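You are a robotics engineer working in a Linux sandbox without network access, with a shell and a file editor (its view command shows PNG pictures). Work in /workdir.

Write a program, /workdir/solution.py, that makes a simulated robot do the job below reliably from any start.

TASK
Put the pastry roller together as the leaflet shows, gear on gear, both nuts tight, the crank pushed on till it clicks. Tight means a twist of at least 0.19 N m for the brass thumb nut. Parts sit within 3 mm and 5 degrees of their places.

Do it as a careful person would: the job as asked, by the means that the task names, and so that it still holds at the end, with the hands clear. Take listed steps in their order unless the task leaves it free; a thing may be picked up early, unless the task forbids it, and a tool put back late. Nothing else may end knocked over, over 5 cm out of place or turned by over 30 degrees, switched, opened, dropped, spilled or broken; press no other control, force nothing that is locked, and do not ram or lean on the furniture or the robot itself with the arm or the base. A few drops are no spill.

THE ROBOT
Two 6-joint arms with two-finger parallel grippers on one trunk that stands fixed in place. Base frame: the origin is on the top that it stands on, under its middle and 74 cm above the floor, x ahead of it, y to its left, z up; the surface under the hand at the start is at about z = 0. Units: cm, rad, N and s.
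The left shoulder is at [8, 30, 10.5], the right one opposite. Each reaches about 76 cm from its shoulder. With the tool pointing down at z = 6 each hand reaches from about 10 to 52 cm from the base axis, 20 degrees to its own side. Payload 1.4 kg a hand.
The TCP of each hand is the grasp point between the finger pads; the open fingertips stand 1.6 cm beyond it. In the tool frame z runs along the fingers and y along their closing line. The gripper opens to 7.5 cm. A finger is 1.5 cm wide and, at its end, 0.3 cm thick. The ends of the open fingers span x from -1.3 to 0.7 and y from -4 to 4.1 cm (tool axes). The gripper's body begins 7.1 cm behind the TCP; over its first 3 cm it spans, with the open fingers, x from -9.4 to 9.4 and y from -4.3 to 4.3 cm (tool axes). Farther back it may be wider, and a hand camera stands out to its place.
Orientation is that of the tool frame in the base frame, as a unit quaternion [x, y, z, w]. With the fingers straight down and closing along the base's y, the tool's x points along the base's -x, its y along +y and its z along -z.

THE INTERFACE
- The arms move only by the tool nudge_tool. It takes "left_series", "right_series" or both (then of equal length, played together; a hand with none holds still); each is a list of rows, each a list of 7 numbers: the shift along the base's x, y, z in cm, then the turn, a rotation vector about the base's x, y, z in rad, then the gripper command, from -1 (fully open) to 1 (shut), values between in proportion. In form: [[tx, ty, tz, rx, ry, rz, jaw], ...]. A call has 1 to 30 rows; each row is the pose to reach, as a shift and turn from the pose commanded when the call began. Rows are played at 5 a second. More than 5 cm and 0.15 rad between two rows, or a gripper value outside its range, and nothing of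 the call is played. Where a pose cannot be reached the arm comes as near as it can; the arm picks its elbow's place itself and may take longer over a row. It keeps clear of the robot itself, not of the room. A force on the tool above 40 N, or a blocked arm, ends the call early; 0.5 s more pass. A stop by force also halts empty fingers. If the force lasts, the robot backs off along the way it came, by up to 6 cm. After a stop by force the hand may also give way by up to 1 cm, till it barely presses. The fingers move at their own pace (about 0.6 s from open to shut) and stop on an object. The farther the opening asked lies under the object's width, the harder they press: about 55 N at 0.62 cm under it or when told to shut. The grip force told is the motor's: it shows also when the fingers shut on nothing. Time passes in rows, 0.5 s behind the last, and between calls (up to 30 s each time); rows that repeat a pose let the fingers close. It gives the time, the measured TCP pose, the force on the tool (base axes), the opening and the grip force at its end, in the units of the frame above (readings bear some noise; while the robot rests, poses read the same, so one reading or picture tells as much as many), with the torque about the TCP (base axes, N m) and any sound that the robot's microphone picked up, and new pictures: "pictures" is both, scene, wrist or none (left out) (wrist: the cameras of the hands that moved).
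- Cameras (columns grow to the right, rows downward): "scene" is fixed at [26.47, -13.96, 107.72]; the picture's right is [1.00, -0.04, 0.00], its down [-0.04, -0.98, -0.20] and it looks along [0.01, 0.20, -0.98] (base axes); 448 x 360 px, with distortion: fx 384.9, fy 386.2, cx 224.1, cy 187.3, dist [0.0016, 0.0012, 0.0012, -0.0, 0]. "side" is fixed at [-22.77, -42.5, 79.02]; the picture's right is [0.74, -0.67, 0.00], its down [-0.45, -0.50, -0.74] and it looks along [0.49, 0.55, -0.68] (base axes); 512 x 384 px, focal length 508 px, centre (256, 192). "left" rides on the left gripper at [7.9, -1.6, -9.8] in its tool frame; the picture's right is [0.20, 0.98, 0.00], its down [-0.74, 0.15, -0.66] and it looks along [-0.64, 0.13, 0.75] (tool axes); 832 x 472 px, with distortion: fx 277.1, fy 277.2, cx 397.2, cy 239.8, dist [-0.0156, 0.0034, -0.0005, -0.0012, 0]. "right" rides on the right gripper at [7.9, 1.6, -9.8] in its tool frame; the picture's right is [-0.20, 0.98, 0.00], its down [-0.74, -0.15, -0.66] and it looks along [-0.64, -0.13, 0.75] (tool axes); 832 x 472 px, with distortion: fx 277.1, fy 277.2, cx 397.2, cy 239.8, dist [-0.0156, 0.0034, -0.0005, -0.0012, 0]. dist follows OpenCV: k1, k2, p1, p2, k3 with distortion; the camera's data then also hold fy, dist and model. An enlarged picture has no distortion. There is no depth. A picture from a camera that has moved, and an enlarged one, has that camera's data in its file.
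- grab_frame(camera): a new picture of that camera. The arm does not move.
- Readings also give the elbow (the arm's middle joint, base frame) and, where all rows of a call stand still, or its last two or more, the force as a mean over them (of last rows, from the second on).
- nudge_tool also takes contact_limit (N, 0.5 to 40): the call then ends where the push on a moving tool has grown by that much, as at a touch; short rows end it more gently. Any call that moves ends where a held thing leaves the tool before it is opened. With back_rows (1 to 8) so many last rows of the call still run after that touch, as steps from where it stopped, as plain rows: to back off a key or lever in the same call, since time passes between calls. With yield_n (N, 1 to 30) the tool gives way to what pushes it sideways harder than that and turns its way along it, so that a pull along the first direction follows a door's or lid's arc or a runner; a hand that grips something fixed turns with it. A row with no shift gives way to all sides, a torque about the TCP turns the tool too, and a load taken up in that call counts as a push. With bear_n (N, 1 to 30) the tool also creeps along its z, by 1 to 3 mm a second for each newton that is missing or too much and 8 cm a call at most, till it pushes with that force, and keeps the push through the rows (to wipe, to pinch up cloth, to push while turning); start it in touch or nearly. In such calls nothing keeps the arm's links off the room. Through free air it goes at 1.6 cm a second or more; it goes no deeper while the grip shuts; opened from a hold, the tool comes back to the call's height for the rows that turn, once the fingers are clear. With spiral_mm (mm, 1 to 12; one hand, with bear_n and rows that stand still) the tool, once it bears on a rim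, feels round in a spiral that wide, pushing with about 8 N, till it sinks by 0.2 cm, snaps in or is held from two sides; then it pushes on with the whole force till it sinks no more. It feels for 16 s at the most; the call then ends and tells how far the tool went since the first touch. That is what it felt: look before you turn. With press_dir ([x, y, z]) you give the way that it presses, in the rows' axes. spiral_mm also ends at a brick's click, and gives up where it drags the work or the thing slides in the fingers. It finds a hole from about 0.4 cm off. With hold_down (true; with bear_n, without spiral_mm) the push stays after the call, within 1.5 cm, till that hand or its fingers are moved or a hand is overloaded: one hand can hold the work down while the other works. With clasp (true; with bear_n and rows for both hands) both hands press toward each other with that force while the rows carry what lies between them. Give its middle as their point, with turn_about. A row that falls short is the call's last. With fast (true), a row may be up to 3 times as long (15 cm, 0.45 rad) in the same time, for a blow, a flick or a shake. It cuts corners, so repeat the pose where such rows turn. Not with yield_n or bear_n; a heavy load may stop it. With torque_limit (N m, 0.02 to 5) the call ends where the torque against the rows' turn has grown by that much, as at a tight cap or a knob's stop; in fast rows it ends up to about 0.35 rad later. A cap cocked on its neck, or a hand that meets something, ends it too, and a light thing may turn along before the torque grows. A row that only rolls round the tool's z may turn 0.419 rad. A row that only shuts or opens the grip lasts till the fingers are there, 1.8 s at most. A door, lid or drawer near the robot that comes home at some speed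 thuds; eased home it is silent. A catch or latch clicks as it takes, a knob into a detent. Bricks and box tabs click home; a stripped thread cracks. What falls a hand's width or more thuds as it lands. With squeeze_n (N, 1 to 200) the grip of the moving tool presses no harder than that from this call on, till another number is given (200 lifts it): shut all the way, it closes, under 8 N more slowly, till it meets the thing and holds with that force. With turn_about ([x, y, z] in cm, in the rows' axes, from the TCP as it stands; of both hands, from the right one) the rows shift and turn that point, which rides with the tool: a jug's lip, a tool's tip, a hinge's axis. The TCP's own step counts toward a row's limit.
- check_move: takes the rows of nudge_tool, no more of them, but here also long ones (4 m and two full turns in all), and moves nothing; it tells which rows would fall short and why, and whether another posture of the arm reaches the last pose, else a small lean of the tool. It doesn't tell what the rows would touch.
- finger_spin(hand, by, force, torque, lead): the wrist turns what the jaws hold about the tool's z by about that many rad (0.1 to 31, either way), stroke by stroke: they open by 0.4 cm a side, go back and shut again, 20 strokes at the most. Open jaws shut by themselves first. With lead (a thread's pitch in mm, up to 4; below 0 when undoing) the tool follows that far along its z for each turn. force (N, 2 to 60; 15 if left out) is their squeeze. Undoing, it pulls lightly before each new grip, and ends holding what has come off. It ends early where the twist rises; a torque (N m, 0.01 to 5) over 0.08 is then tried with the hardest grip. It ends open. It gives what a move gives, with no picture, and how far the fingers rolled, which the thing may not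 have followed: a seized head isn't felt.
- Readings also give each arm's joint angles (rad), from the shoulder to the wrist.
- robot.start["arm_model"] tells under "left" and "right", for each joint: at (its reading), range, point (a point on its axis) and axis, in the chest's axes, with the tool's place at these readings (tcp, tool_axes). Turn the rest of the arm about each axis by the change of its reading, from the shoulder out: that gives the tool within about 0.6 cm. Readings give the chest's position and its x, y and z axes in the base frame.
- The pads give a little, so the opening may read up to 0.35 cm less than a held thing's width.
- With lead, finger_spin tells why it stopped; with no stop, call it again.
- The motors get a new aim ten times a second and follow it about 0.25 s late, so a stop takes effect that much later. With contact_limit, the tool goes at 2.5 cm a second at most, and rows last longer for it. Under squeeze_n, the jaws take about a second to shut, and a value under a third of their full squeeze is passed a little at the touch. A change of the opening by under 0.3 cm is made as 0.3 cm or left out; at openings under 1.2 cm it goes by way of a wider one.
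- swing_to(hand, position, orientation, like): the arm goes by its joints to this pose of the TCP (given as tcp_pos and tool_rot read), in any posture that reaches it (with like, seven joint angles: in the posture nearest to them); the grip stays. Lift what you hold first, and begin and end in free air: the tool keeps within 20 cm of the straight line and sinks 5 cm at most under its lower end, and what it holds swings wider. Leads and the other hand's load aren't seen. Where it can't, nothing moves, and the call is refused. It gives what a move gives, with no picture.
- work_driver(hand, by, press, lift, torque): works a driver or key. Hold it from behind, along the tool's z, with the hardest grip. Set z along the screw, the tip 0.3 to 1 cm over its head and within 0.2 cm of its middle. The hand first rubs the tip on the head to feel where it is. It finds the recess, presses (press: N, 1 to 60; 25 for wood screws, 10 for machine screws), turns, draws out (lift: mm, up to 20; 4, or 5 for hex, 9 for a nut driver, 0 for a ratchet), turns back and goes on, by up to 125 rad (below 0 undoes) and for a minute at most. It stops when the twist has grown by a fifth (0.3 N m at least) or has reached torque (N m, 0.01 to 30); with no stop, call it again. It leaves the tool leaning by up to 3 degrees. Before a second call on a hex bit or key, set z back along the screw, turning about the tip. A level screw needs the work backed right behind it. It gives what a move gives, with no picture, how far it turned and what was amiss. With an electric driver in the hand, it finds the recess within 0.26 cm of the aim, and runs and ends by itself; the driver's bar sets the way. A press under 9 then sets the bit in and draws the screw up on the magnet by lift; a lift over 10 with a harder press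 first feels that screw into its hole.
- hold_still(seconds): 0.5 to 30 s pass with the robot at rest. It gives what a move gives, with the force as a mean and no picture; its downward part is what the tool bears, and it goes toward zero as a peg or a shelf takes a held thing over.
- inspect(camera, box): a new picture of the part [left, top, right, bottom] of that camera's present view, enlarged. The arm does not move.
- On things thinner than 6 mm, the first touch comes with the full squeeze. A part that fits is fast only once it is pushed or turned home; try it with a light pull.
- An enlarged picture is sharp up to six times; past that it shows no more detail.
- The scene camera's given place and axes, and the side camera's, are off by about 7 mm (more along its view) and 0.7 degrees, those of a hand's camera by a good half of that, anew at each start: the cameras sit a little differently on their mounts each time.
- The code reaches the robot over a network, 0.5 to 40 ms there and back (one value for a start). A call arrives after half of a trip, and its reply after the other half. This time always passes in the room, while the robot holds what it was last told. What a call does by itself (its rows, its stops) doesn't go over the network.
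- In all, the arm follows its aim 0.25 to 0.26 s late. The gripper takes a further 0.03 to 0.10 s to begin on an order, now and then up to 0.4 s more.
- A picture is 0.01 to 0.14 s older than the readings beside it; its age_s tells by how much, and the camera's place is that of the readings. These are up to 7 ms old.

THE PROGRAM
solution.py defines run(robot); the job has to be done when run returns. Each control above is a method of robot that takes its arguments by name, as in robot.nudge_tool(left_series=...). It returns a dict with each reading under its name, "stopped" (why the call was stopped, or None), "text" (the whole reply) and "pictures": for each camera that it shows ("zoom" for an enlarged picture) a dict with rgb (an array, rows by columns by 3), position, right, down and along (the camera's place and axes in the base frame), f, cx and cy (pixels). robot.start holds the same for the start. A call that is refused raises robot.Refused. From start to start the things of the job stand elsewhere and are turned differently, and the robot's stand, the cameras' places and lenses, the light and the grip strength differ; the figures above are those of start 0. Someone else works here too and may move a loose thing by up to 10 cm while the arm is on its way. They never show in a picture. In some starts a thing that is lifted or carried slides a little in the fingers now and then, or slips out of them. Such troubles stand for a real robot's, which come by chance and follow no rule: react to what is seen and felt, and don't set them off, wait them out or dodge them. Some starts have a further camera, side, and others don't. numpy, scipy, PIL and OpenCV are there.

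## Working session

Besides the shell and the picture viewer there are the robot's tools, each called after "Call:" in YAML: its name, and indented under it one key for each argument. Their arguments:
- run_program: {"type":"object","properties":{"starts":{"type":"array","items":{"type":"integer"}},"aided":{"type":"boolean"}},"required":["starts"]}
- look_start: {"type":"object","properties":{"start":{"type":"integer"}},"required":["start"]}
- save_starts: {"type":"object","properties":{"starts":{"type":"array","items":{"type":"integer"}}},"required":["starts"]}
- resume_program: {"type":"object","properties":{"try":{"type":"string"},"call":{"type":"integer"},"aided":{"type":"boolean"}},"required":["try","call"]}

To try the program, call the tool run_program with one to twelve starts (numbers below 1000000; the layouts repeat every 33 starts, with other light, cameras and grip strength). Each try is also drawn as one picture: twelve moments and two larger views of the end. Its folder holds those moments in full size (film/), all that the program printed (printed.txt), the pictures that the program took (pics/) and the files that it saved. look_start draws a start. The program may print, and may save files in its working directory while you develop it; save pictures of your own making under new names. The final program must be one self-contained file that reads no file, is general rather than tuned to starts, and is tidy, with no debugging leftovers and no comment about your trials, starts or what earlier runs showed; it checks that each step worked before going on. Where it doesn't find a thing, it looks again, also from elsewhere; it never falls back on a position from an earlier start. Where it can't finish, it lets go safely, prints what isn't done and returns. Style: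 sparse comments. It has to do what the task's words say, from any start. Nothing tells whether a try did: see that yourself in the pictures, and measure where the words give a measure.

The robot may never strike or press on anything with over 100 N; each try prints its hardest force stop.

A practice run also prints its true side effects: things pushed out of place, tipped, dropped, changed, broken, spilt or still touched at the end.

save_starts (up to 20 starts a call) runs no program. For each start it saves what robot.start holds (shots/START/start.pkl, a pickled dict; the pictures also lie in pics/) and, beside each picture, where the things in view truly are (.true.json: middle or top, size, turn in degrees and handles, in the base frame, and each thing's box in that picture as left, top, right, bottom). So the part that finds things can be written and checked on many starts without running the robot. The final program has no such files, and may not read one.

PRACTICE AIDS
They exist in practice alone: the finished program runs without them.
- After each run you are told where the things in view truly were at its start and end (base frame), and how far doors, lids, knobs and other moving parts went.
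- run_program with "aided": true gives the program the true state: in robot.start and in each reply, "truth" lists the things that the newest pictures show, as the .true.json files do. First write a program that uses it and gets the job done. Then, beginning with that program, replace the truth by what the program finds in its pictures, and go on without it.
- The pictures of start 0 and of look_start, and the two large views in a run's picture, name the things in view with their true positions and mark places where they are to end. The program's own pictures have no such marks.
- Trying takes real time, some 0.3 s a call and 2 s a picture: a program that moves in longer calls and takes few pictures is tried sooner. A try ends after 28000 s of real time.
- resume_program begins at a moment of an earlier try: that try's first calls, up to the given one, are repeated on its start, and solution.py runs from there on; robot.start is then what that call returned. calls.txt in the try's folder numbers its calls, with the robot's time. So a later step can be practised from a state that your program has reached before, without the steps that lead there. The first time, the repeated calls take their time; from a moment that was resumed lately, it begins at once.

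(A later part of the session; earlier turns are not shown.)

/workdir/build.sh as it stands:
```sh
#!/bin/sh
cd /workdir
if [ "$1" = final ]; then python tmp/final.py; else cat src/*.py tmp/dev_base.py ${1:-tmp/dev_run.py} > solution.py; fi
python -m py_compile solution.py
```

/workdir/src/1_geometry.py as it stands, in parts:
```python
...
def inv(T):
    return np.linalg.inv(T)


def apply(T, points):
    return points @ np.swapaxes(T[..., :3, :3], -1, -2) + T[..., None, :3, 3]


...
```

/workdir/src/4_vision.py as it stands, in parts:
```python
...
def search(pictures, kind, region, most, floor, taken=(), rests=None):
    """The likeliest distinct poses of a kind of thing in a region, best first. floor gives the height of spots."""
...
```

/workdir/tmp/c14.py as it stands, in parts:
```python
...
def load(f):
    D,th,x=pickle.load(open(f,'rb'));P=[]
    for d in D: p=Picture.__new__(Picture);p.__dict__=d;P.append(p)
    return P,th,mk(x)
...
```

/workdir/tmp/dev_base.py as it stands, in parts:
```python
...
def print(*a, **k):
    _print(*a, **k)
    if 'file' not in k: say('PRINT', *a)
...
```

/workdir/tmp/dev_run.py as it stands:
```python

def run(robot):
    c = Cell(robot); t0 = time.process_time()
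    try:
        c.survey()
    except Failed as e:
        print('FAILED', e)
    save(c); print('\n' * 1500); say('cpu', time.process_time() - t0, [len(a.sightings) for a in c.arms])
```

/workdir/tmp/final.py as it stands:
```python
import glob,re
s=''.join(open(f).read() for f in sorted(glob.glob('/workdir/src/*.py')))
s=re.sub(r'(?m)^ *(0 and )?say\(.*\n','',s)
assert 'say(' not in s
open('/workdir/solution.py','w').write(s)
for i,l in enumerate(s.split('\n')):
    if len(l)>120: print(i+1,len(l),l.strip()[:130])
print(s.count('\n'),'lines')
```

```bash
cd /workdir && grep -v "learn\|rezero\|see_held" runs/044_start186/log.txt | awk '/^\[751/{f=1} f' | cut -c1-200; cat tmp/vv.py; cat tmp/pv.py; python tmp/vv.py 620x2 44:186:720 44:186:722; ls runs/044_start186/shots | tail -12
```

```text
[751 1714s 2768] gripped 2.09 [0.01 0.01 0.2 ]
[753 1716s 2772] lowest [2. 2. 2. 2. 2. 2. 2. 2. 2. 2.] 0.5379847008482825
[757 1729s 2790] see_frame [np.float64(0.43)] [-0.02  0.13 -0.03 -0.17 -0.22  0.18]
[757 1729s 2790] lowest [2. 2. 2. 2. 2. 2. 2. 2. 2. 2.] 0.5347809978353366
[759 1733s 2797] see_frame [np.float64(0.35)] [ 0.02  0.02  0.06  0.08  0.31 -0.03]
[762 1744s 2811] before [ 1.87  0.13 -0.12]
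[763 1746s 2817] after [ 1.23 -0.22  0.12] [1.8, 3.0, 0.7]
[764 1749s 2832] after [-0.04  0.14  0.4 ] [-3.3, 1.3, -3.3]
[766 1751s 2843] push 4 [-0.13  0.08  0.3 ] [2.8, 4.3, -0.1] 2.09
[767 1752s 2847] push 8 [-0.29  0.15  0.36] [3.5, 8.2, -1.6] 2.09
[768 1753s 2852]   note 2 1.0 ['heard: snap'] {'heard': 'snap'}
[768 1753s 2852] push 12 [-0.52  0.21  0.35] [5.6, 12.5, -0.7] 2.09
[772 1757s 2864] gauge crank 0.46 [-0.1  -0.02 -0.03  1.2   0.19  1.03] [-0.05 -0.04  0.22]
[772 1757s 2864] PRINT The pastry roller is put together.
exec(open('/workdir/tmp/off2.py').read())
ims=[]
for a in sys.argv[2:]:
    r,s,n=a.split(':');p=shot('/workdir/runs/%03d_start%s/shots/%04d.pkl'%(int(r),s,int(n)));s=p.s
    items=[(KINDS[k].model,T) for k,T in s['things']]
    if s['held']: items.append((KINDS[s['held'][0]].model,s['tool']@s['held'][1]))
    k=int(sys.argv[1].split('x')[0])/p.size[0];im=None
    for it in items if 'n' not in sys.argv[1] else []:
        p.blockers=[o for o in items if o is not it];im=draw(p,[it],k,im)
    im=draw(p,[],k,im);cv2.putText(im,a,(3,14),0,.5,(255,0,0));ims.append(im)
sheet(ims,int(sys.argv[1].split('x')[1][0]))
import glob,cv2,numpy as np,os,sys
run,a,b=sys.argv[1],int(sys.argv[2]),int(sys.argv[3]);W=int(sys.argv[4]) if len(sys.argv)>4 else 470;n=1900//W;H=W*57//100
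fs=sorted(glob.glob(f'/workdir/runs/{run}/pics/*.png'),key=lambda f:int(os.path.basename(f).split('_')[0]))
fs=[f for f in fs if a<=int(os.path.basename(f).split('_')[0])<=b]
ims=[]
for f in fs[:20]:
    im=cv2.imread(f);k=min(W/im.shape[1],H/im.shape[0]);im=cv2.resize(im,None,fx=k,fy=k)
    c=np.zeros((H,W,3),np.uint8);c[:im.shape[0],:im.shape[1]]=im[:H,:W]
    cv2.putText(c,os.path.basename(f),(3,14),0,.5,(255,0,0));ims.append(c)
while len(ims)%n: ims.append(ims[0]*0)
cv2.imwrite('/workdir/tmp/a.png',np.vstack([np.hstack(ims[i:i+n]) for i in range(0,len(ims),n)]))
0728.pkl
0734.pkl
0739.pkl
0741.pkl
0744.pkl
0746.pkl
0749.pkl
0752.pkl
0756.pkl
0757.pkl
0759.pkl
0772.pkl
```

View /workdir/tmp/a.png

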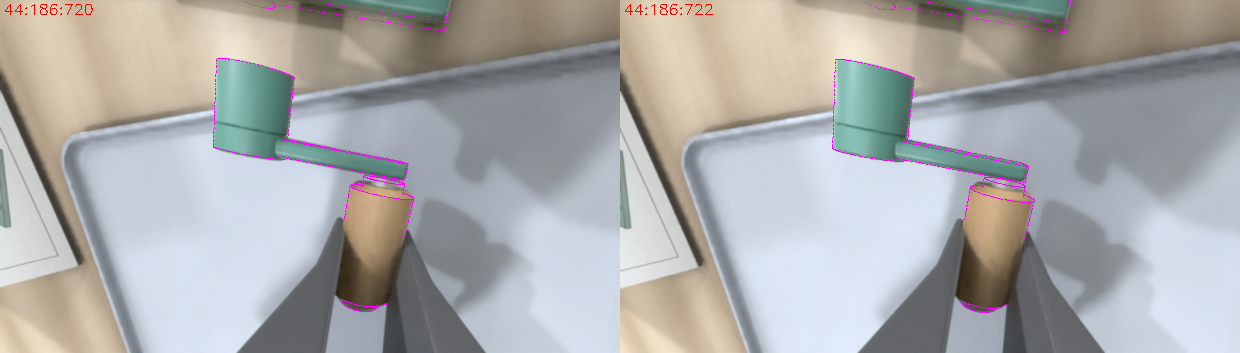

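```bash
cd /workdir && cat > tmp/t41.py <<'EOF'
exec(open('/workdir/tmp/off2.py').read())
import re
rows=[]
for d in sorted(glob.glob('/workdir/runs/0[34][469]_start*')):
    if not os.path.exists(d+'/log.txt'): continue
    L=open(d+'/log.txt').read().split('\n'); on=False
    for l in L:
        if 'FETCH crank' in l and l.endswith('False'): on=l
        elif on and 'see_frame' in l:
            n=int(l[1:].split()[0]); f=float(re.search(r'float64\(([\d.]+)',l)[1])
            try: s=pickle.load(open(d+'/shots/%04d.pkl'%n,'rb'))
            except Exception: on=False; continue
            if s['held']:
                m=apply(inv(s['camera'])@s['tool']@s['held'][1],np.array([[0.4,0,0]]))[0]
                rows.append((round(m[1]/m[2],2),round(m[0]/m[2],2),f,os.path.basename(d),on.split('crank')[1]))
            on=False
for r in sorted(rows): print(*r)
EOF
OMP_NUM_THREADS=1 python tmp/t41.py
```

```text
-0.57 -0.33 0.37 036_start141  left [5.04 4.4  0.94] [-0.34  0.   -0.94] [0. 0. 0.] False
-0.55 -0.29 0.25 036_start135  left [5.04 4.4  0.94] [-0.34  0.   -0.94] [-15.   0.   0.] False
-0.54 -0.31 0.4 036_start145  left [5.04 4.4  0.94] [-0.34  0.   -0.94] [-15.   0.   0.] False
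-0.54 -0.3 0.24 036_start142  left [5.04 4.4  0.94] [-0.34  0.   -0.94] [-15.   0.   0.] False
-0.54 -0.29 0.2 044_start186  left [5.04 4.4  0.94] [-0.34  0.   -0.94] [-15.   0.   0.] False
-0.53 -0.29 0.49 036_start135  left [5.04 4.4  0.94] [-0.34  0.   -0.94] [-15.   0.   0.] False
-0.53 -0.28 0.43 044_start186  left [5.04 4.4  0.94] [-0.34  0.   -0.94] [-15.   0.   0.] False
-0.52 -0.31 0.26 044_start226  left [5.04 4.4  0.94] [-0.34  0.   -0.94] [-30.   0.   0.] False
-0.52 -0.29 0.28 044_start184  left [5.04 4.4  0.94] [-0.34  0.   -0.94] [-15.   0.   0.] False
-0.52 -0.29 0.36 044_start201  left [5.04 4.4  0.94] [-0.34  0.   -0.94] [-15.   0.   0.] False
-0.52 -0.28 0.29 036_start148  left [5.04 4.4  0.94] [-0.34  0.   -0.94] [-15.   0.   0.] False
-0.51 -0.34 0.49 044_start204  left [5.04 4.4  0.94] [-0.34  0.   -0.94] [-15.   0.   0.] False
-0.51 -0.33 0.53 036_start167  left [5.04 4.4  0.94] [-0.34  0.   -0.94] [-15.   0.   0.] False
-0.51 -0.32 0.34 039_start174  left [5.04 4.4  0.94] [-0.34  0.   -0.94] [-15.   0.   0.] False
-0.5 -0.3 0.61 044_start188  left [5.04 4.4  0.94] [-0.34  0.   -0.94] [-15.   0.   0.] False
-0.5 -0.29 0.36 039_start176  left [5.04 4.4  0.94] [-0.34  0.   -0.94] [-15.   0.   0.] False
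-0.5 -0.29 0.52 036_start171  left [5.04 4.4  0.94] [-0.34  0.   -0.94] [-30.   0.   0.] False
-0.49 -0.36 0.29 039_start178  left [5.04 4.4  0.94] [-0.34  0.   -0.94] [-30.   0.   0.] False
-0.49 -0.34 0.28 036_start136  left [5.04 4.4  0.94] [-0.34  0.   -0.94] [-30.   0.   0.] False
-0.49 -0.31 0.35 039_start181  left [5.04 4.4  0.94] [-0.34  0.   -0.94] [-15.   0.   0.] False
-0.49 -0.3 0.38 039_start173  left [5.04 4.4  0.94] [-0.34  0.   -0.94] [-15.   0.   0.] False
-0.49 -0.29 0.35 036_start140  left [5.04 4.4  0.94] [-0.34  0.   -0.94] [-15.   0.   0.] False
-0.48 -0.29 0.47 039_start175  left [5.04 4.4  0.94] [-0.34  0.   -0.94] [-15.   0.   0.] False
-0.48 -0.29 0.62 044_start189  left [5.04 4.4  0.94] [-0.34  0.   -0.94] [-15.   0.   0.] False
-0.47 -0.3 0.47 039_start182  left [5.04 4.4  0.94] [-0.34  0.   -0.94] [-15.   0.   0.] False
-0.47 -0.29 0.31 044_start187  left [5.04 4.4  0.94] [-0.34  0.   -0.94] [-15.   0.   0.] False
-0.47 -0.29 0.35 044_start190  left [5.04 4.4  0.94] [-0.34  0.   -0.94] [-15.   0.   0.] False
-0.46 -0.29 0.3 044_start193  left [5.04 4.4  0.94] [-0.34  0.   -0.94] [0. 0. 0.] False
-0.45 -0.28 0.27 039_start179  left [5.04 4.4  0.94] [-0.34  0.   -0.94] [-15.   0.   0.] False
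-0.43 -0.28 0.45 036_start149  left [5.04 4.4  0.94] [-0.34  0.   -0.94] [-15.   0.   0.] False
-0.37 -0.46 0.11 039_start193  right [5.04 4.4  0.94] [-0.34  0.   -0.94] [60.  0.  0.] False
-0.36 -0.46 0.15 039_start193  right [5.04 4.4  0.94] [-0.34  0.   -0.94] [60.  0.  0.] False
-0.36 -0.45 0.09 039_start193  right [5.04 4.4  0.94] [-0.34  0.   -0.94] [60.  0.  0.] False
-0.36 -0.44 0.43 039_start180  right [5.04 4.4  0.94] [-0.34  0.   -0.94] [30.  0.  0.] False
-0.35 -0.46 0.13 039_start193  right [5.04 4.4  0.94] [-0.34  0.   -0.94] [60.  0.  0.] False
-0.35 -0.41 0.45 044_start185  right [5.04 4.4  0.94] [-0.34  0.   -0.94] [30.  0.  0.] False
-0.34 -0.46 0.06 039_start193  right [5.04 4.4  0.94] [-0.34  0.   -0.94] [60.  0.  0.] False
-0.34 -0.46 0.12 039_start193  right [5.04 4.4  0.94] [-0.34  0.   -0.94] [60.  0.  0.] False
-0.34 -0.46 0.16 039_start193  right [5.04 4.4  0.94] [-0.34  0.   -0.94] [60.  0.  0.] False
-0.34 -0.46 0.58 036_start147  right [5.04 4.4  0.94] [-0.34  0.   -0.94] [30.  0.  0.] False
-0.34 -0.45 0.07 039_start193  right [5.04 4.4  0.94] [-0.34  0.   -0.94] [60.  0.  0.] False
-0.34 -0.45 0.15 039_start193  right [5.04 4.4  0.94] [-0.34  0.   -0.94] [60.  0.  0.] False
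-0.33 -0.45 0.05 039_start193  right [5.04 4.4  0.94] [-0.34  0.   -0.94] [60.  0.  0.] False
0.08 0.2 0.5 036_start144  left [5.04 4.4  0.94] [-0.34  0.   -0.94] [0. 0. 0.] False
0.09 0.19 0.62 039_start183  left [5.04 4.4  0.94] [-0.34  0.   -0.94] [0. 0. 0.] False
0.09 0.19 0.65 039_start177  left [5.04 4.4  0.94] [-0.34  0.   -0.94] [0. 0. 0.] False
0.11 0.21 0.61 044_start205  left [5.04 4.4  0.94] [-0.34  0.   -0.94] [0. 0. 0.] False
```

```bash
cd /workdir && cp -r src tmp/src_bak12 && ./build.sh final && cp solution.py tmp/final_candidate_2.py && awk 'length>120' solution.py; grep -n "say\|pickle\|open(\|truth\|print(" solution.py; python -m pyflakes solution.py 2>&1 | head; grep -n "#" solution.py | grep -v "# ---" | cut -c1-170; sed -n 1,40p solution.py
```

```text
2184 lines
2144:            print(f'Mishap: {trouble}.')
2173:        print('The pastry roller is put together.')
2175:        print(f'Stopped: {trouble}. Not mounted: {", ".join(seat.kind.name for seat in left)}.')
2184:            print(f'The {arm.side} hand stays where it is: {trouble}.')
python3.13: No module named pyflakes
22:MISHAPS = Failed, ValueError, cv2.error  # the last two come of a picture that nothing can be fitted to
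128:HOME = pose(rot(np.pi * Y), (33.6, 0, 11.5))  # here the tool's position is read rightly
129:ERROR_MEANS = np.r_[0, 0.005, -0.002, np.zeros(7), -0.017, np.zeros(7)]  # joints, position, stand's tilt, camera
341:# The frame's own axes: x toward the crank, y away from the feed table.
419:PEGS = Model(0.5).box((-6, -3), (-2, 2), (-1.8, -0.9)).box((3, 6), (-2, 2), (-1.8, -0.9)).done()  # round a roller
570:LIKELY = 0.85  # the least score of a thing that is there
1002:    # Moving
1135:    # Seeing
1209:        self.caution = 1.0  # scales the margins of a grip; less once no good grip was found
1241:    # Calibration: joint offsets, the arms' stands and the cameras' mounts, from the fingers and the frame
1298:    # Survey
1505:# Lifted a little by one cheek, the frame turns on its far edge or slides lengthwise, like a wheelbarrow.
1713:# Ways in which a part may lie off in the fingers: sunk, slide, swing, and the share of edges that settles it
1729:            swung = norm(twist(inv(expected) @ T)[3:])  # a flat face fits as well when mirrored far round
1956:        if self.part.model is PRESSURE and self.out() > seat.depth - 0.7:  # its flange may lie on the roller's end
2031:SEATED_TWIST, TIGHT_TWIST = 0.17, 0.45  # N m as read, with the wrist's own friction
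"""Assembles the pastry roller. Units: cm, rad, N. Poses are 4x4 matrices."""
import functools
import heapq
import itertools
import re

import cv2
import numpy as np
from scipy.optimize import least_squares
from scipy.sparse.csgraph import dijkstra
from scipy.spatial import ConvexHull
from scipy.spatial.transform import Rotation

X, Y, Z = AXES = np.eye(3)
DEG = np.pi / 180


class Failed(Exception):
    """A step did not work."""


MISHAPS = Failed, ValueError, cv2.error  # the last two come of a picture that nothing can be fitted to


# ---------------------------------------------------------------- geometry

def rot(vector):
    vector = np.array(vector, float)
    return Rotation.from_rotvec(vector.reshape(-1, 3)).as_matrix().reshape(vector.shape + (3,))


def rotvec(R):
    return Rotation.from_matrix(R).as_rotvec()


def pose(R=AXES, p=(0, 0, 0)):
    R, p = np.asarray(R), np.asarray(p)
    T = np.zeros(np.broadcast_shapes(R.shape[:-2], p.shape[:-1]) + (4, 4))
    T[..., :3, :3], T[..., :3, 3], T[..., 3, 3] = R, p, 1
    return T
```

Call:
run_program:
  starts: [330,331,332,334,335,338,339,340,341,342,343,344]

```text
start 330: the program ran to its end; ended at 1936 s after 824 calls; force stops 0; side effects: none; picture: runs/045_start330/film.png
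truly, at the start (base frame, cm): dough roller frame middle [37.4, 11.5, 7.8], turned -179.0 degrees; brass bearing middle [24.0, 43.4, 1.3], turned -90.0 degrees; brass bearing middle [30.8, 43.4, 1.3], turned -90.0 degrees; spacer block middle [24.0, 37.0, 2.3], turned -90.0 degrees; spacer block middle [30.8, 37.0, 2.3], turned -90.0 degrees; pressure block middle [24.0, 30.6, 1.1], turned -90.0 degrees; pressure block middle [30.8, 30.6, 1.1], turned -90.0 degrees; long-axle roller middle [30.3, -18.1, 2.3], turned 172.0 degrees; short-axle roller middle [23.5, -15.9, 2.3], turned 171.0 degrees; feed table middle [41.5, -14.1, 4.2], turned -98.0 degrees; cheek cap middle [41.5, 43.6, 1.0], turned -90.0 degrees; cheek cap middle [41.5, 37.8, 1.0], turned -90.0 degrees; crank middle [38.8, -26.9, 1.5], turned -8.0 degrees; brass thumb nut middle [38.0, 31.0, 1.2], turned -90.0 degrees; brass thumb nut middle [44.5, 31.0, 1.2], turned -90.0 degrees; grey tray middle [34.5, 37.0, 0.6], turned -90.0 degrees
truly, at the end (base frame, cm): dough roller frame middle [30.9, 10.8, 7.8], turned 60.0 degrees; brass bearing middle [33.4, 19.1, 7.1], turned -120.0 degrees; brass bearing middle [24.9, 4.3, 7.1], turned -120.0 degrees; spacer block middle [33.4, 19.1, 9.9], turned -120.0 degrees; spacer block middle [24.9, 4.3, 9.9], turned -120.0 degrees; pressure block middle [33.4, 19.1, 12.5], turned 60.0 degrees; pressure block middle [24.9, 4.4, 12.5], turned -120.0 degrees; long-axle roller middle [29.4, 12.2, 7.4], turned -30.0 degrees; short-axle roller middle [28.9, 11.3, 11.2], turned 150.0 degrees; feed table middle [34.3, 8.8, 5.3], turned -120.0 degrees; cheek cap middle [33.4, 19.1, 13.8], turned -120.0 degrees; cheek cap middle [24.9, 4.3, 13.8], turned -120.0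 degrees; crank middle [36.2, 24.0, 5.2], turned 150.0 degrees; brass thumb nut middle [31.2, 20.4, 15.1], turned -164.0 degrees; brass thumb nut middle [22.7, 5.7, 15.1], turned -108.0 degrees; yellow t-shirt middle [21.2, -50.0, 2.2], its own corners (two of the hem, then the upper outer ends) [[16.1, -52.3, 0.3], [21.6, -49.4, 0.2], [24.4, -56.2, 0.1], [16.8, -38.5, 0.2]], the middle of its top edge [25.7, -46.5, 0.2], 22% lying open
Mishap: the spacer is not where it was.
Mishap: the frame is not where it was.
Mishap: the hand did not get down to the crank.
The pastry roller is put together.

start 331: the program ran to its end; ended at 1550 s after 688 calls; force stops 0; side effects: none; picture: runs/045_start331/film.png
truly, at the start (base frame, cm): dough roller frame middle [36.3, 10.4, 7.8], turned -46.0 degrees; brass bearing middle [23.3, 44.5, 1.3], turned -91.0 degrees; brass bearing middle [30.1, 44.3, 1.3], turned -91.0 degrees; spacer block middle [23.2, 38.1, 2.3], turned -91.0 degrees; spacer block middle [30.0, 37.9, 2.3], turned -91.0 degrees; pressure block middle [23.0, 31.7, 1.1], turned -91.0 degrees; pressure block middle [29.8, 31.5, 1.1], turned -91.0 degrees; long-axle roller middle [31.6, -21.5, 2.3], turned 179.0 degrees; short-axle roller middle [24.6, -20.4, 2.3], turned -179.0 degrees; feed table middle [42.0, -18.2, 4.2], turned -48.0 degrees; cheek cap middle [40.8, 44.2, 1.0], turned -91.0 degrees; cheek cap middle [40.7, 38.5, 1.0], turned -91.0 degrees; crank middle [41.4, -28.9, 1.5], turned 1.0 degrees; brass thumb nut middle [37.0, 31.7, 1.2], turned -91.0 degrees; brass thumb nut middle [43.5, 31.6, 1.2], turned -91.0 degrees; grey tray middle [33.7, 37.8, 0.6], turned -91.0 degrees
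truly, at the end (base frame, cm): dough roller frame middle [19.2, 4.1, 7.8], turned 16.0 degrees; brass bearing middle [10.5, 3.6, 7.1], turned -163.0 degrees; brass bearing middle [26.8, 8.4, 7.1], turned -164.0 degrees; spacer block middle [26.8, 8.5, 9.9], turned 17.0 degrees; spacer block middle [10.5, 3.6, 9.9], turned -163.0 degrees; pressure block middle [26.8, 8.4, 12.5], turned 17.0 degrees; pressure block middle [10.5, 3.6, 12.5], turned -163.0 degrees; long-axle roller middle [19.2, 6.1, 7.4], turned -73.0 degrees; short-axle roller middle [18.1, 5.9, 11.2], turned 107.0 degrees; feed table middle [20.3, 0.3, 5.3], turned 17.0 degrees; cheek cap middle [10.5, 3.6, 13.8], turned -163.0 degrees; cheek cap middle [26.8, 8.4, 13.8], turned -163.0 degrees; crank middle [32.2, 10.1, 5.2], turned 107.0 degrees; brass thumb nut middle [9.8, 6.0, 15.1], turned 104.0 degrees; brass thumb nut middle [26.1, 10.8, 15.1], turned 131.0 degrees; yellow t-shirt middle [21.2, -50.0, 2.2], its own corners (two of the hem, then the upper outer ends) [[16.1, -52.3, 0.3], [21.6, -49.4, 0.2], [24.4, -56.2, 0.1], [16.8, -38.5, 0.2]], the middle of its top edge [25.7, -46.5, 0.2], 22% lying open
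Mishap: the frame is not where it was.
The pastry roller is put together.

start 332: the program ran to its end; ended at 1376 s after 612 calls; force stops 0; side effects: none; picture: runs/045_start332/film.png
truly, at the start (base frame, cm): dough roller frame middle [28.1, 9.4, 7.8], turned 47.0 degrees; brass bearing middle [23.8, 42.5, 1.3], turned -90.0 degrees; brass bearing middle [30.6, 42.5, 1.3], turned -90.0 degrees; spacer block middle [23.8, 36.1, 2.3], turned -90.0 degrees; spacer block middle [30.6, 36.1, 2.3], turned -90.0 degrees; pressure block middle [23.8, 29.7, 1.1], turned -90.0 degrees; pressure block middle [30.6, 29.7, 1.1], turned -90.0 degrees; long-axle roller middle [31.6, -21.9, 2.3], turned -179.0 degrees; short-axle roller middle [24.6, -21.0, 2.3], turned -177.0 degrees; feed table middle [42.7, -16.8, 4.2], turned -59.0 degrees; cheek cap middle [41.3, 42.7, 1.0], turned -90.0 degrees; cheek cap middle [41.3, 36.9, 1.0], turned -90.0 degrees; crank middle [41.7, -29.0, 1.5], turned 3.0 degrees; brass thumb nut middle [37.8, 30.1, 1.2], turned -90.0 degrees; brass thumb nut middle [44.3, 30.1, 1.2], turned -90.0 degrees; grey tray middle [34.3, 36.1, 0.6], turned -90.0 degrees
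truly, at the end (base frame, cm): dough roller frame middle [28.1, 9.4, 7.8], turned 47.0 degrees; brass bearing middle [32.4, 17.0, 7.1], turned -133.0 degrees; brass bearing middle [20.8, 4.5, 7.1], turned -133.0 degrees; spacer block middle [32.4, 17.1, 9.9], turned 48.0 degrees; spacer block middle [20.9, 4.4, 9.9], turned -132.0 degrees; pressure block middle [32.4, 17.0, 12.5], turned 48.0 degrees; pressure block middle [20.9, 4.4, 12.5], turned -133.0 degrees; long-axle roller middle [27.1, 11.1, 7.4], turned -43.0 degrees; short-axle roller middle [26.4, 10.5, 11.2], turned -42.0 degrees; feed table middle [31.0, 6.6, 5.3], turned 47.0 degrees; cheek cap middle [32.4, 16.9, 13.8], turned -133.0 degrees; cheek cap middle [20.9, 4.4, 13.8], turned -132.0 degrees; crank middle [36.1, 21.2, 5.2], turned 137.0 degrees; brass thumb nut middle [19.0, 6.2, 15.1], turned -98.0 degrees; brass thumb nut middle [30.5, 18.7, 15.1], turned 151.0 degrees; yellow t-shirt middle [21.2, -50.0, 2.2], its own corners (two of the hem, then the upper outer ends) [[16.1, -52.3, 0.3], [21.6, -49.4, 0.2], [24.4, -56.2, 0.1], [16.8, -38.5, 0.2]], the middle of its top edge [25.7, -46.5, 0.2], 22% lying open
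Mishap: the frame is not where it was.
The pastry roller is put together.

start 334: the program ran to its end; ended at 1733 s after 717 calls; force stops 0; side effects: none; picture: runs/045_start334/film.png
truly, at the start (base frame, cm): dough roller frame middle [25.6, 9.0, 7.8], turned -123.0 degrees; brass bearing middle [22.8, 42.5, 1.3], turned -90.0 degrees; brass bearing middle [29.6, 42.4, 1.3], turned -90.0 degrees; spacer block middle [22.8, 36.1, 2.3], turned -90.0 degrees; spacer block middle [29.6, 36.0, 2.3], turned -90.0 degrees; pressure block middle [22.7, 29.7, 1.1], turned -90.0 degrees; pressure block middle [29.5, 29.6, 1.1], turned -90.0 degrees; long-axle roller middle [29.6, -19.7, 2.3], turned 177.0 degrees; short-axle roller middle [22.6, -18.3, 2.3], turned 179.0 degrees; feed table middle [39.3, -15.5, 4.2], turned -81.0 degrees; cheek cap middle [40.3, 42.5, 1.0], turned -90.0 degrees; cheek cap middle [40.3, 36.7, 1.0], turned -90.0 degrees; crank middle [39.0, -27.5, 1.5], turned -2.0 degrees; brass thumb nut middle [36.7, 30.0, 1.2], turned -90.0 degrees; brass thumb nut middle [43.2, 29.9, 1.2], turned -90.0 degrees; grey tray middle [33.3, 36.0, 0.6], turned -90.0 degrees
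truly, at the end (base frame, cm): dough roller frame middle [26.9, 8.5, 7.8], turned 29.0 degrees; brass bearing middle [33.4, 14.3, 7.1], turned -151.0 degrees; brass bearing middle [18.5, 6.0, 7.1], turned -151.0 degrees; spacer block middle [33.4, 14.3, 9.9], turned 29.0 degrees; spacer block middle [18.5, 6.0, 9.9], turned -151.0 degrees; pressure block middle [33.3, 14.4, 12.5], turned 30.0 degrees; pressure block middle [18.4, 6.0, 12.5], turned -151.0 degrees; long-axle roller middle [26.4, 10.5, 7.4], turned -61.0 degrees; short-axle roller middle [25.4, 9.9, 11.2], turned -61.0 degrees; feed table middle [28.9, 5.0, 5.3], turned -151.0 degrees; cheek cap middle [33.3, 14.3, 13.8], turned -151.0 degrees; cheek cap middle [18.5, 6.0, 13.8], turned -151.0 degrees; crank middle [38.3, 17.1, 5.2], turned -61.0 degrees; brass thumb nut middle [17.3, 8.3, 15.1], turned 162.0 degrees; brass thumb nut middle [32.1, 16.5, 15.1], turned 168.0 degrees; yellow t-shirt middle [21.2, -50.0, 2.2], its own corners (two of the hem, then the upper outer ends) [[16.1, -52.3, 0.3], [21.6, -49.4, 0.2], [24.4, -56.2, 0.1], [16.8, -38.5, 0.2]], the middle of its top edge [25.7, -46.5, 0.2], 22% lying open
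Mishap: the long roller slipped from the fingers.
Mishap: the short roller slipped from the fingers.
The pastry roller is put together.

start 335: the program ran to its end; ended at 1286 s after 574 calls; force stops 0; side effects: none; picture: runs/045_start335/film.png
truly, at the start (base frame, cm): dough roller frame middle [27.8, -20.5, 7.8], turned -38.0 degrees; brass bearing middle [23.8, 14.4, 1.3], turned -92.0 degrees; brass bearing middle [30.6, 14.1, 1.3], turned -92.0 degrees; spacer block middle [23.5, 8.0, 2.3], turned -92.0 degrees; spacer block middle [30.3, 7.7, 2.3], turned -92.0 degrees; pressure block middle [23.2, 1.6, 1.1], turned -92.0 degrees; pressure block middle [30.0, 1.4, 1.1], turned -92.0 degrees; long-axle roller middle [31.4, -52.0, 2.3], turned -176.0 degrees; short-axle roller middle [24.3, -51.3, 2.3], turned -177.0 degrees; feed table middle [41.5, -45.9, 4.2], turned -86.0 degrees; cheek cap middle [41.3, 13.9, 1.0], turned -92.0 degrees; cheek cap middle [41.0, 8.1, 1.0], turned -92.0 degrees; crank middle [41.6, -58.9, 1.5], turned 4.0 degrees; brass thumb nut middle [37.2, 1.4, 1.2], turned -92.0 degrees; brass thumb nut middle [43.7, 1.2, 1.2], turned -92.0 degrees; roller leaflet middle [60.2, -19.4, 13.3], turned -90.0 degrees
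truly, at the end (base frame, cm): dough roller frame middle [26.5, -23.6, 7.8], turned -56.0 degrees; brass bearing middle [23.3, -15.4, 7.1], turned -56.0 degrees; brass bearing middle [32.8, -29.6, 7.1], turned 124.0 degrees; spacer block middle [23.4, -15.4, 9.9], turned -56.0 degrees; spacer block middle [32.9, -29.5, 9.9], turned -56.0 degrees; pressure block middle [23.4, -15.4, 12.5], turned -56.0 degrees; pressure block middle [32.8, -29.5, 12.5], turned -56.0 degrees; long-axle roller middle [28.4, -23.0, 7.4], turned -146.0 degrees; short-axle roller middle [27.9, -22.1, 11.2], turned 34.0 degrees; feed table middle [23.1, -25.8, 5.3], turned -56.0 degrees; cheek cap middle [32.9, -29.5, 13.8], turned 124.0 degrees; cheek cap middle [23.4, -15.4, 13.8], turned -56.0 degrees; crank middle [36.2, -34.1, 5.2], turned 34.0 degrees; brass thumb nut middle [25.4, -14.0, 15.1], turned -129.0 degrees; brass thumb nut middle [34.9, -28.1, 15.1], turned -161.0 degrees; cream tray middle [33.3, -51.9, 0.6], turned -86.0 degrees
The pastry roller is put together.

start 338: the program ran to its end; ended at 1366 s after 623 calls; force stops 0; side effects: none; picture: runs/045_start338/film.png
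truly, at the start (base frame, cm): dough roller frame middle [36.8, 15.4, 7.8], turned 10.0 degrees; brass bearing middle [23.2, 43.1, 1.3], turned -90.0 degrees; brass bearing middle [30.0, 43.1, 1.3], turned -90.0 degrees; spacer block middle [23.2, 36.7, 2.3], turned -90.0 degrees; spacer block middle [30.0, 36.7, 2.3], turned -90.0 degrees; pressure block middle [23.2, 30.3, 1.1], turned -90.0 degrees; pressure block middle [30.0, 30.3, 1.1], turned -90.0 degrees; long-axle roller middle [30.2, -17.6, 2.3], turned 175.0 degrees; short-axle roller middle [23.3, -15.9, 2.3], turned 175.0 degrees; feed table middle [41.1, -13.0, 4.2], turned -94.0 degrees; cheek cap middle [40.7, 43.2, 1.0], turned -90.0 degrees; cheek cap middle [40.7, 37.4, 1.0], turned -90.0 degrees; crank middle [39.3, -25.9, 1.5], turned -4.0 degrees; brass thumb nut middle [37.2, 30.7, 1.2], turned -90.0 degrees; brass thumb nut middle [43.7, 30.6, 1.2], turned -90.0 degrees; grey tray middle [33.7, 36.7, 0.6], turned -90.0 degrees
truly, at the end (base frame, cm): dough roller frame middle [28.9, 11.0, 7.8], turned 30.0 degrees; brass bearing middle [20.4, 8.5, 7.1], turned -150.0 degrees; brass bearing middle [35.3, 17.0, 7.1], turned -150.0 degrees; spacer block middle [35.3, 17.0, 9.9], turned 30.0 degrees; spacer block middle [20.4, 8.5, 9.9], turned -150.0 degrees; pressure block middle [35.3, 17.0, 12.5], turned -150.0 degrees; pressure block middle [20.5, 8.5, 12.5], turned -150.0 degrees; long-axle roller middle [28.3, 13.0, 7.4], turned -60.0 degrees; short-axle roller middle [27.5, 12.5, 11.2], turned -60.0 degrees; feed table middle [30.9, 7.5, 5.3], turned -150.0 degrees; cheek cap middle [35.2, 16.9, 13.8], turned -150.0 degrees; cheek cap middle [20.4, 8.4, 13.8], turned -150.0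 degrees; crank middle [40.2, 19.7, 5.2], turned -60.0 degrees; brass thumb nut middle [34.0, 19.1, 15.1], turned -63.0 degrees; brass thumb nut middle [19.2, 10.7, 15.1], turned -93.0 degrees; yellow t-shirt middle [21.2, -50.0, 2.2], its own corners (two of the hem, then the upper outer ends) [[16.1, -52.3, 0.3], [21.6, -49.4, 0.2], [24.4, -56.2, 0.1], [16.8, -38.5, 0.2]], the middle of its top edge [25.7, -46.5, 0.2], 22% lying open
The pastry roller is put together.

start 339: the program ran to its end; ended at 1569 s after 702 calls; force stops 0; side effects: none; picture: runs/045_start339/film.png
truly, at the start (base frame, cm): dough roller frame middle [31.4, 8.7, 7.8], turned 141.0 degrees; brass bearing middle [23.5, 44.2, 1.3], turned -94.0 degrees; brass bearing middle [30.3, 43.8, 1.3], turned -94.0 degrees; spacer block middle [23.1, 37.8, 2.3], turned -94.0 degrees; spacer block middle [29.9, 37.4, 2.3], turned -94.0 degrees; pressure block middle [22.7, 31.4, 1.1], turned -94.0 degrees; pressure block middle [29.5, 31.0, 1.1], turned -94.0 degrees; long-axle roller middle [31.3, -21.3, 2.3], turned 180.0 degrees; short-axle roller middle [24.3, -20.4, 2.3], turned -177.0 degrees; feed table middle [41.8, -19.6, 4.2], turned 20.0 degrees; cheek cap middle [41.0, 43.2, 1.0], turned -94.0 degrees; cheek cap middle [40.6, 37.4, 1.0], turned -94.0 degrees; crank middle [41.3, -28.4, 1.5], turned 2.0 degrees; brass thumb nut middle [36.7, 30.9, 1.2], turned -94.0 degrees; brass thumb nut middle [43.2, 30.5, 1.2], turned -94.0 degrees; grey tray middle [33.6, 37.1, 0.6], turned -94.0 degrees
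truly, at the end (base frame, cm): dough roller frame middle [27.8, 10.0, 7.8], turned 56.0 degrees; brass bearing middle [21.3, 4.0, 7.1], turned -124.0 degrees; brass bearing middle [30.9, 18.2, 7.1], turned -124.0 degrees; spacer block middle [30.9, 18.2, 9.9], turned 56.0 degrees; spacer block middle [21.4, 4.0, 9.9], turned -124.0 degrees; pressure block middle [30.9, 18.2, 12.5], turned 56.0 degrees; pressure block middle [21.4, 4.0, 12.5], turned -124.0 degrees; long-axle roller middle [26.5, 11.6, 7.4], turned -34.0 degrees; short-axle roller middle [25.8, 10.6, 11.2], turned -34.0 degrees; feed table middle [31.1, 7.8, 5.3], turned 56.0 degrees; cheek cap middle [30.9, 18.1, 13.8], turned -124.0 degrees; cheek cap middle [21.4, 4.0, 13.8], turned -124.0 degrees; crank middle [33.9, 23.0, 5.2], turned 146.0 degrees; brass thumb nut middle [28.8, 19.6, 15.1], turned -122.0 degrees; brass thumb nut middle [19.3, 5.5, 15.1], turned -84.0 degrees; yellow t-shirt middle [21.2, -50.0, 2.2], its own corners (two of the hem, then the upper outer ends) [[16.1, -52.3, 0.3], [21.6, -49.4, 0.2], [24.4, -56.2, 0.1], [16.8, -38.5, 0.2]], the middle of its top edge [25.7, -46.5, 0.2], 22% lying open
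Mishap: the bearing is not where it was.
The pastry roller is put together.

start 340: the program ran to its end; ended at 1437 s after 645 calls; force stops 0; side effects: none; picture: runs/045_start340/film.png
truly, at the start (base frame, cm): dough roller frame middle [37.5, 10.8, 7.8], turned -2.0 degrees; brass bearing middle [24.0, 43.4, 1.3], turned -90.0 degrees; brass bearing middle [30.8, 43.4, 1.3], turned -90.0 degrees; spacer block middle [24.0, 37.0, 2.3], turned -90.0 degrees; spacer block middle [30.8, 37.0, 2.3], turned -90.0 degrees; pressure block middle [24.0, 30.6, 1.1], turned -90.0 degrees; pressure block middle [30.8, 30.6, 1.1], turned -90.0 degrees; long-axle roller middle [31.5, -20.4, 2.3], turned 179.0 degrees; short-axle roller middle [24.5, -19.2, 2.3], turned -179.0 degrees; feed table middle [40.7, -12.6, 4.2], turned 129.0 degrees; cheek cap middle [41.5, 43.6, 1.0], turned -90.0 degrees; cheek cap middle [41.5, 37.8, 1.0], turned -90.0 degrees; crank middle [41.1, -27.9, 1.5], turned 0.0 degrees; brass thumb nut middle [38.0, 31.0, 1.2], turned -90.0 degrees; brass thumb nut middle [44.5, 31.0, 1.2], turned -90.0 degrees; grey tray middle [34.5, 37.0, 0.6], turned -90.0 degrees
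truly, at the end (base frame, cm): dough roller frame middle [24.2, 7.3, 7.8], turned 25.0 degrees; brass bearing middle [15.6, 5.5, 7.1], turned -155.0 degrees; brass bearing middle [31.1, 12.6, 7.1], turned -155.0 degrees; spacer block middle [31.1, 12.6, 9.9], turned 25.0 degrees; spacer block middle [15.7, 5.5, 9.9], turned -155.0 degrees; pressure block middle [31.1, 12.6, 12.5], turned 25.0 degrees; pressure block middle [15.7, 5.6, 12.5], turned -155.0 degrees; long-axle roller middle [24.0, 9.3, 7.4], turned -65.0 degrees; short-axle roller middle [23.0, 8.8, 11.2], turned -65.0 degrees; feed table middle [26.0, 3.7, 5.3], turned -155.0 degrees; cheek cap middle [15.6, 5.5, 13.8], turned -155.0 degrees; cheek cap middle [31.1, 12.6, 13.8], turned -155.0 degrees; crank middle [36.3, 15.1, 5.2], turned 115.0 degrees; brass thumb nut middle [14.6, 7.9, 15.1], turned -91.0 degrees; brass thumb nut middle [30.1, 14.9, 15.1], turned -168.0 degrees; yellow t-shirt middle [21.2, -50.0, 2.2], its own corners (two of the hem, then the upper outer ends) [[16.1, -52.3, 0.3], [21.6, -49.4, 0.2], [24.4, -56.2, 0.1], [16.8, -38.5, 0.2]], the middle of its top edge [25.7, -46.5, 0.2], 22% lying open
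The pastry roller is put together.

start 341: the program ran to its end; ended at 1785 s after 690 calls; force stops 0; side effects: none; picture: runs/045_start341/film.png
truly, at the start (base frame, cm): dough roller frame middle [34.9, 9.3, 7.8], turned -59.0 degrees; brass bearing middle [23.3, 43.1, 1.3], turned -91.0 degrees; brass bearing middle [30.1, 42.9, 1.3], turned -91.0 degrees; spacer block middle [23.1, 36.7, 2.3], turned -91.0 degrees; spacer block middle [29.9, 36.5, 2.3], turned -91.0 degrees; pressure block middle [23.0, 30.3, 1.1], turned -91.0 degrees; pressure block middle [29.8, 30.1, 1.1], turned -91.0 degrees; long-axle roller middle [29.4, -20.6, 2.3], turned -177.0 degrees; short-axle roller middle [22.4, -20.0, 2.3], turned -174.0 degrees; feed table middle [42.1, -14.3, 4.2], turned 101.0 degrees; cheek cap middle [40.8, 42.8, 1.0], turned -91.0 degrees; cheek cap middle [40.7, 37.0, 1.0], turned -91.0 degrees; crank middle [39.7, -27.3, 1.5], turned 5.0 degrees; brass thumb nut middle [37.0, 30.3, 1.2], turned -91.0 degrees; brass thumb nut middle [43.5, 30.2, 1.2], turned -91.0 degrees; grey tray middle [33.6, 36.4, 0.6], turned -91.0 degrees
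truly, at the end (base frame, cm): dough roller frame middle [18.1, 2.3, 7.8], turned 15.0 degrees; brass bearing middle [9.3, 2.0, 7.1], turned -166.0 degrees; brass bearing middle [25.9, 6.4, 7.1], turned -165.0 degrees; spacer block middle [25.8, 6.4, 9.9], turned 15.0 degrees; spacer block middle [9.3, 2.0, 9.9], turned -165.0 degrees; pressure block middle [25.9, 6.4, 12.5], turned -165.0 degrees; pressure block middle [9.3, 2.0, 12.5], turned -165.0 degrees; long-axle roller middle [18.4, 4.4, 7.4], turned 105.0 degrees; short-axle roller middle [16.9, 4.1, 11.2], turned 105.0 degrees; feed table middle [19.2, -1.6, 5.3], turned -165.0 degrees; cheek cap middle [25.8, 6.3, 13.8], turned -166.0 degrees; cheek cap middle [9.4, 2.1, 13.8], turned -165.0 degrees; crank middle [39.7, -27.3, 1.5], turned 5.0 degrees; brass thumb nut middle [8.7, 4.4, 15.7], turned -64.0 degrees; brass thumb nut middle [43.5, 30.2, 1.2], turned -91.0 degrees; yellow t-shirt middle [21.2, -50.0, 2.2], its own corners (two of the hem, then the upper outer ends) [[16.1, -52.3, 0.3], [21.6, -49.4, 0.2], [24.4, -56.2, 0.1], [16.8, -38.5, 0.2]], the middle of its top edge [25.7, -46.5, 0.2], 22% lying open
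Mishap: the feed table slipped from the fingers.
Mishap: the bearing slipped from the fingers.
Mishap: the bearing slipped from the fingers.
Mishap: something is in the way of the left hand.
Mishap: something is in the way of the left hand.
Mishap: something is in the way of the left hand.
Mishap: something is in the way of the left hand.
Mishap: something is in the way of the left hand.
Mishap: something is in the way of the left hand.
Mishap: something is in the way of the left hand.
Mishap: something is in the way of the left hand.
Mishap: something is in the way of the left hand.
Mishap: something is in the way of the left hand.
Stopped: too many mishaps. Not mounted: nut, nut, crank.

start 342: the program ran to its end; ended at 1728 s after 731 calls; force stops 0; side effects: none; picture: runs/045_start342/film.png
truly, at the start (base frame, cm): dough roller frame middle [29.8, -17.5, 7.8], turned 161.0 degrees; brass bearing middle [22.8, 11.8, 1.3], turned -86.0 degrees; brass bearing middle [29.6, 12.3, 1.3], turned -86.0 degrees; spacer block middle [23.3, 5.5, 2.3], turned -86.0 degrees; spacer block middle [30.0, 5.9, 2.3], turned -86.0 degrees; pressure block middle [23.7, -0.9, 1.1], turned -86.0 degrees; pressure block middle [30.5, -0.5, 1.1], turned -86.0 degrees; long-axle roller middle [30.6, -48.1, 2.3], turned 178.0 degrees; short-axle roller middle [23.6, -46.9, 2.3], turned -179.0 degrees; feed table middle [39.8, -44.7, 4.2], turned -3.0 degrees; cheek cap middle [40.3, 13.2, 1.0], turned -86.0 degrees; cheek cap middle [40.7, 7.4, 1.0], turned -86.0 degrees; crank middle [40.4, -55.5, 1.5], turned 0.0 degrees; brass thumb nut middle [37.6, 0.4, 1.2], turned -86.0 degrees; brass thumb nut middle [44.1, 0.8, 1.2], turned -86.0 degrees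; yellow t-shirt middle [21.2, -80.0, 2.2], its own corners (two of the hem, then the upper outer ends) [[16.1, -82.3, 0.3], [21.6, -79.4, 0.2], [24.4, -86.2, 0.1], [16.8, -68.5, 0.2]], the middle of its top edge [25.7, -76.5, 0.2], 22% lying open
truly, at the end (base frame, cm): dough roller frame middle [33.1, -18.4, 7.8], turned 137.0 degrees; brass bearing middle [38.1, -25.6, 7.1], turned -43.0 degrees; brass bearing middle [25.5, -14.1, 7.1], turned 138.0 degrees; spacer block middle [25.5, -14.1, 9.9], turned -43.0 degrees; spacer block middle [38.0, -25.7, 9.9], turned -42.0 degrees; pressure block middle [38.0, -25.6, 12.5], turned -43.0 degrees; pressure block middle [25.5, -14.1, 12.5], turned -43.0 degrees; long-axle roller middle [31.4, -19.5, 7.4], turned 48.0 degrees; short-axle roller middle [32.2, -20.3, 11.2], turned 47.0 degrees; feed table middle [35.8, -15.4, 5.3], turned -43.0 degrees; cheek cap middle [25.5, -14.1, 13.8], turned 138.0 degrees; cheek cap middle [38.0, -25.7, 13.8], turned -42.0 degrees; crank middle [21.3, -10.3, 5.2], turned 45.0 degrees; brass thumb nut middle [36.3, -27.4, 15.1], turned 148.0 degrees; brass thumb nut middle [23.8, -15.9, 15.1], turned -162.0 degrees; cream tray middle [32.6, -48.1, 0.6], turned -90.0 degrees
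Mishap: the bearing slipped from the fingers.
Mishap: no hand can bring the bearing to its place.
Mishap: the bearing is not where it was.
Mishap: the cap slipped from the fingers.
The pastry roller is put together.

start 343: the program ran to its end; ended at 1532 s after 643 calls; force stops 0; side effects: none; picture: runs/045_start343/film.png
truly, at the start (base frame, cm): dough roller frame middle [35.5, 15.4, 7.8], turned -5.0 degrees; brass bearing middle [22.4, 43.4, 1.3], turned -90.0 degrees; brass bearing middle [29.2, 43.4, 1.3], turned -90.0 degrees; spacer block middle [22.4, 37.0, 2.3], turned -90.0 degrees; spacer block middle [29.2, 37.0, 2.3], turned -90.0 degrees; pressure block middle [22.4, 30.6, 1.1], turned -90.0 degrees; pressure block middle [29.2, 30.6, 1.1], turned -90.0 degrees; long-axle roller middle [29.5, -20.0, 2.3], turned 171.0 degrees; short-axle roller middle [22.8, -17.7, 2.3], turned 172.0 degrees; feed table middle [41.1, -14.2, 4.2], turned -120.0 degrees; cheek cap middle [39.9, 43.7, 1.0], turned -90.0 degrees; cheek cap middle [39.9, 37.9, 1.0], turned -90.0 degrees; crank middle [37.9, -28.8, 1.5], turned -9.0 degrees; brass thumb nut middle [36.4, 31.0, 1.2], turned -90.0 degrees; brass thumb nut middle [42.9, 31.1, 1.2], turned -90.0 degrees; cream tray middle [31.5, -20.3, 0.6], turned -99.0 degrees
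truly, at the end (base frame, cm): dough roller frame middle [29.0, 11.6, 7.8], turned 35.0 degrees; brass bearing middle [34.8, 18.2, 7.1], turned -144.0 degrees; brass bearing middle [20.9, 8.3, 7.1], turned -145.0 degrees; spacer block middle [34.8, 18.1, 9.9], turned 35.0 degrees; spacer block middle [20.9, 8.3, 9.9], turned -145.0 degrees; pressure block middle [34.8, 18.1, 12.5], turned 35.0 degrees; pressure block middle [20.8, 8.3, 12.5], turned -145.0 degrees; long-axle roller middle [28.3, 13.6, 7.4], turned -55.0 degrees; short-axle roller middle [27.3, 12.8, 11.2], turned -55.0 degrees; feed table middle [31.8, 9.1, 5.3], turned -145.0 degrees; cheek cap middle [20.8, 8.4, 13.8], turned -145.0 degrees; cheek cap middle [34.7, 18.1, 13.8], turned -145.0 degrees; crank middle [39.4, 21.4, 5.2], turned -55.0 degrees; brass thumb nut middle [33.3, 20.2, 15.1], turned -136.0 degrees; brass thumb nut middle [19.4, 10.4, 15.1], turned 172.0 degrees; yellow t-shirt middle [21.2, -50.0, 2.2], its own corners (two of the hem, then the upper outer ends) [[16.1, -52.3, 0.3], [21.6, -49.4, 0.2], [24.4, -56.2, 0.1], [16.8, -38.5, 0.2]], the middle of its top edge [25.7, -46.5, 0.2], 22% lying open
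Mishap: the long roller is not where it was.
The pastry roller is put together.

start 344: the program ran to its end; ended at 1593 s after 731 calls; force stops 0; side effects: none; picture: runs/045_start344/film.png
truly, at the start (base frame, cm): dough roller frame middle [36.2, 9.4, 7.8], turned -73.0 degrees; brass bearing middle [23.6, 43.0, 1.3], turned -92.0 degrees; brass bearing middle [30.4, 42.8, 1.3], turned -92.0 degrees; spacer block middle [23.4, 36.6, 2.3], turned -92.0 degrees; spacer block middle [30.2, 36.4, 2.3], turned -92.0 degrees; pressure block middle [23.2, 30.2, 1.1], turned -92.0 degrees; pressure block middle [30.0, 30.0, 1.1], turned -92.0 degrees; long-axle roller middle [30.9, -20.0, 2.3], turned 177.0 degrees; short-axle roller middle [24.0, -18.6, 2.3], turned 179.0 degrees; feed table middle [46.9, -15.6, 4.0], turned -4.0 degrees; cheek cap middle [41.1, 42.7, 1.0], turned -92.0 degrees; cheek cap middle [40.9, 36.9, 1.0], turned -92.0 degrees; crank middle [40.4, -27.9, 1.5], turned -2.0 degrees; brass thumb nut middle [37.2, 30.2, 1.2], turned -92.0 degrees; brass thumb nut middle [43.7, 30.0, 1.2], turned -92.0 degrees; grey tray middle [33.9, 36.3, 0.6], turned -92.0 degrees
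truly, at the end (base frame, cm): dough roller frame middle [27.0, 9.1, 7.8], turned 29.0 degrees; brass bearing middle [18.6, 6.8, 7.1], turned -151.0 degrees; brass bearing middle [33.5, 14.9, 7.1], turned -151.0 degrees; spacer block middle [33.6, 15.0, 9.9], turned 29.0 degrees; spacer block middle [18.6, 6.8, 9.9], turned -151.0 degrees; pressure block middle [33.5, 14.9, 12.5], turned 29.0 degrees; pressure block middle [18.6, 6.8, 12.5], turned -151.0 degrees; long-axle roller middle [26.5, 11.2, 7.4], turned -61.0 degrees; short-axle roller middle [25.7, 10.7, 11.2], turned -61.0 degrees; feed table middle [29.0, 5.6, 5.3], turned 29.0 degrees; cheek cap middle [33.5, 14.9, 13.8], turned -151.0 degrees; cheek cap middle [18.6, 6.8, 13.8], turned -151.0 degrees; crank middle [38.5, 17.5, 5.2], turned -61.0 degrees; brass thumb nut middle [32.3, 17.1, 15.1], turned -79.0 degrees; brass thumb nut middle [17.4, 9.0, 15.1], turned -93.0 degrees; yellow t-shirt middle [21.2, -50.0, 2.2], its own corners (two of the hem, then the upper outer ends) [[16.1, -52.3, 0.3], [21.6, -49.4, 0.2], [24.4, -56.2, 0.1], [16.8, -38.5, 0.2]], the middle of its top edge [25.7, -46.5, 0.2], 22% lying open
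The pastry roller is put together.
```

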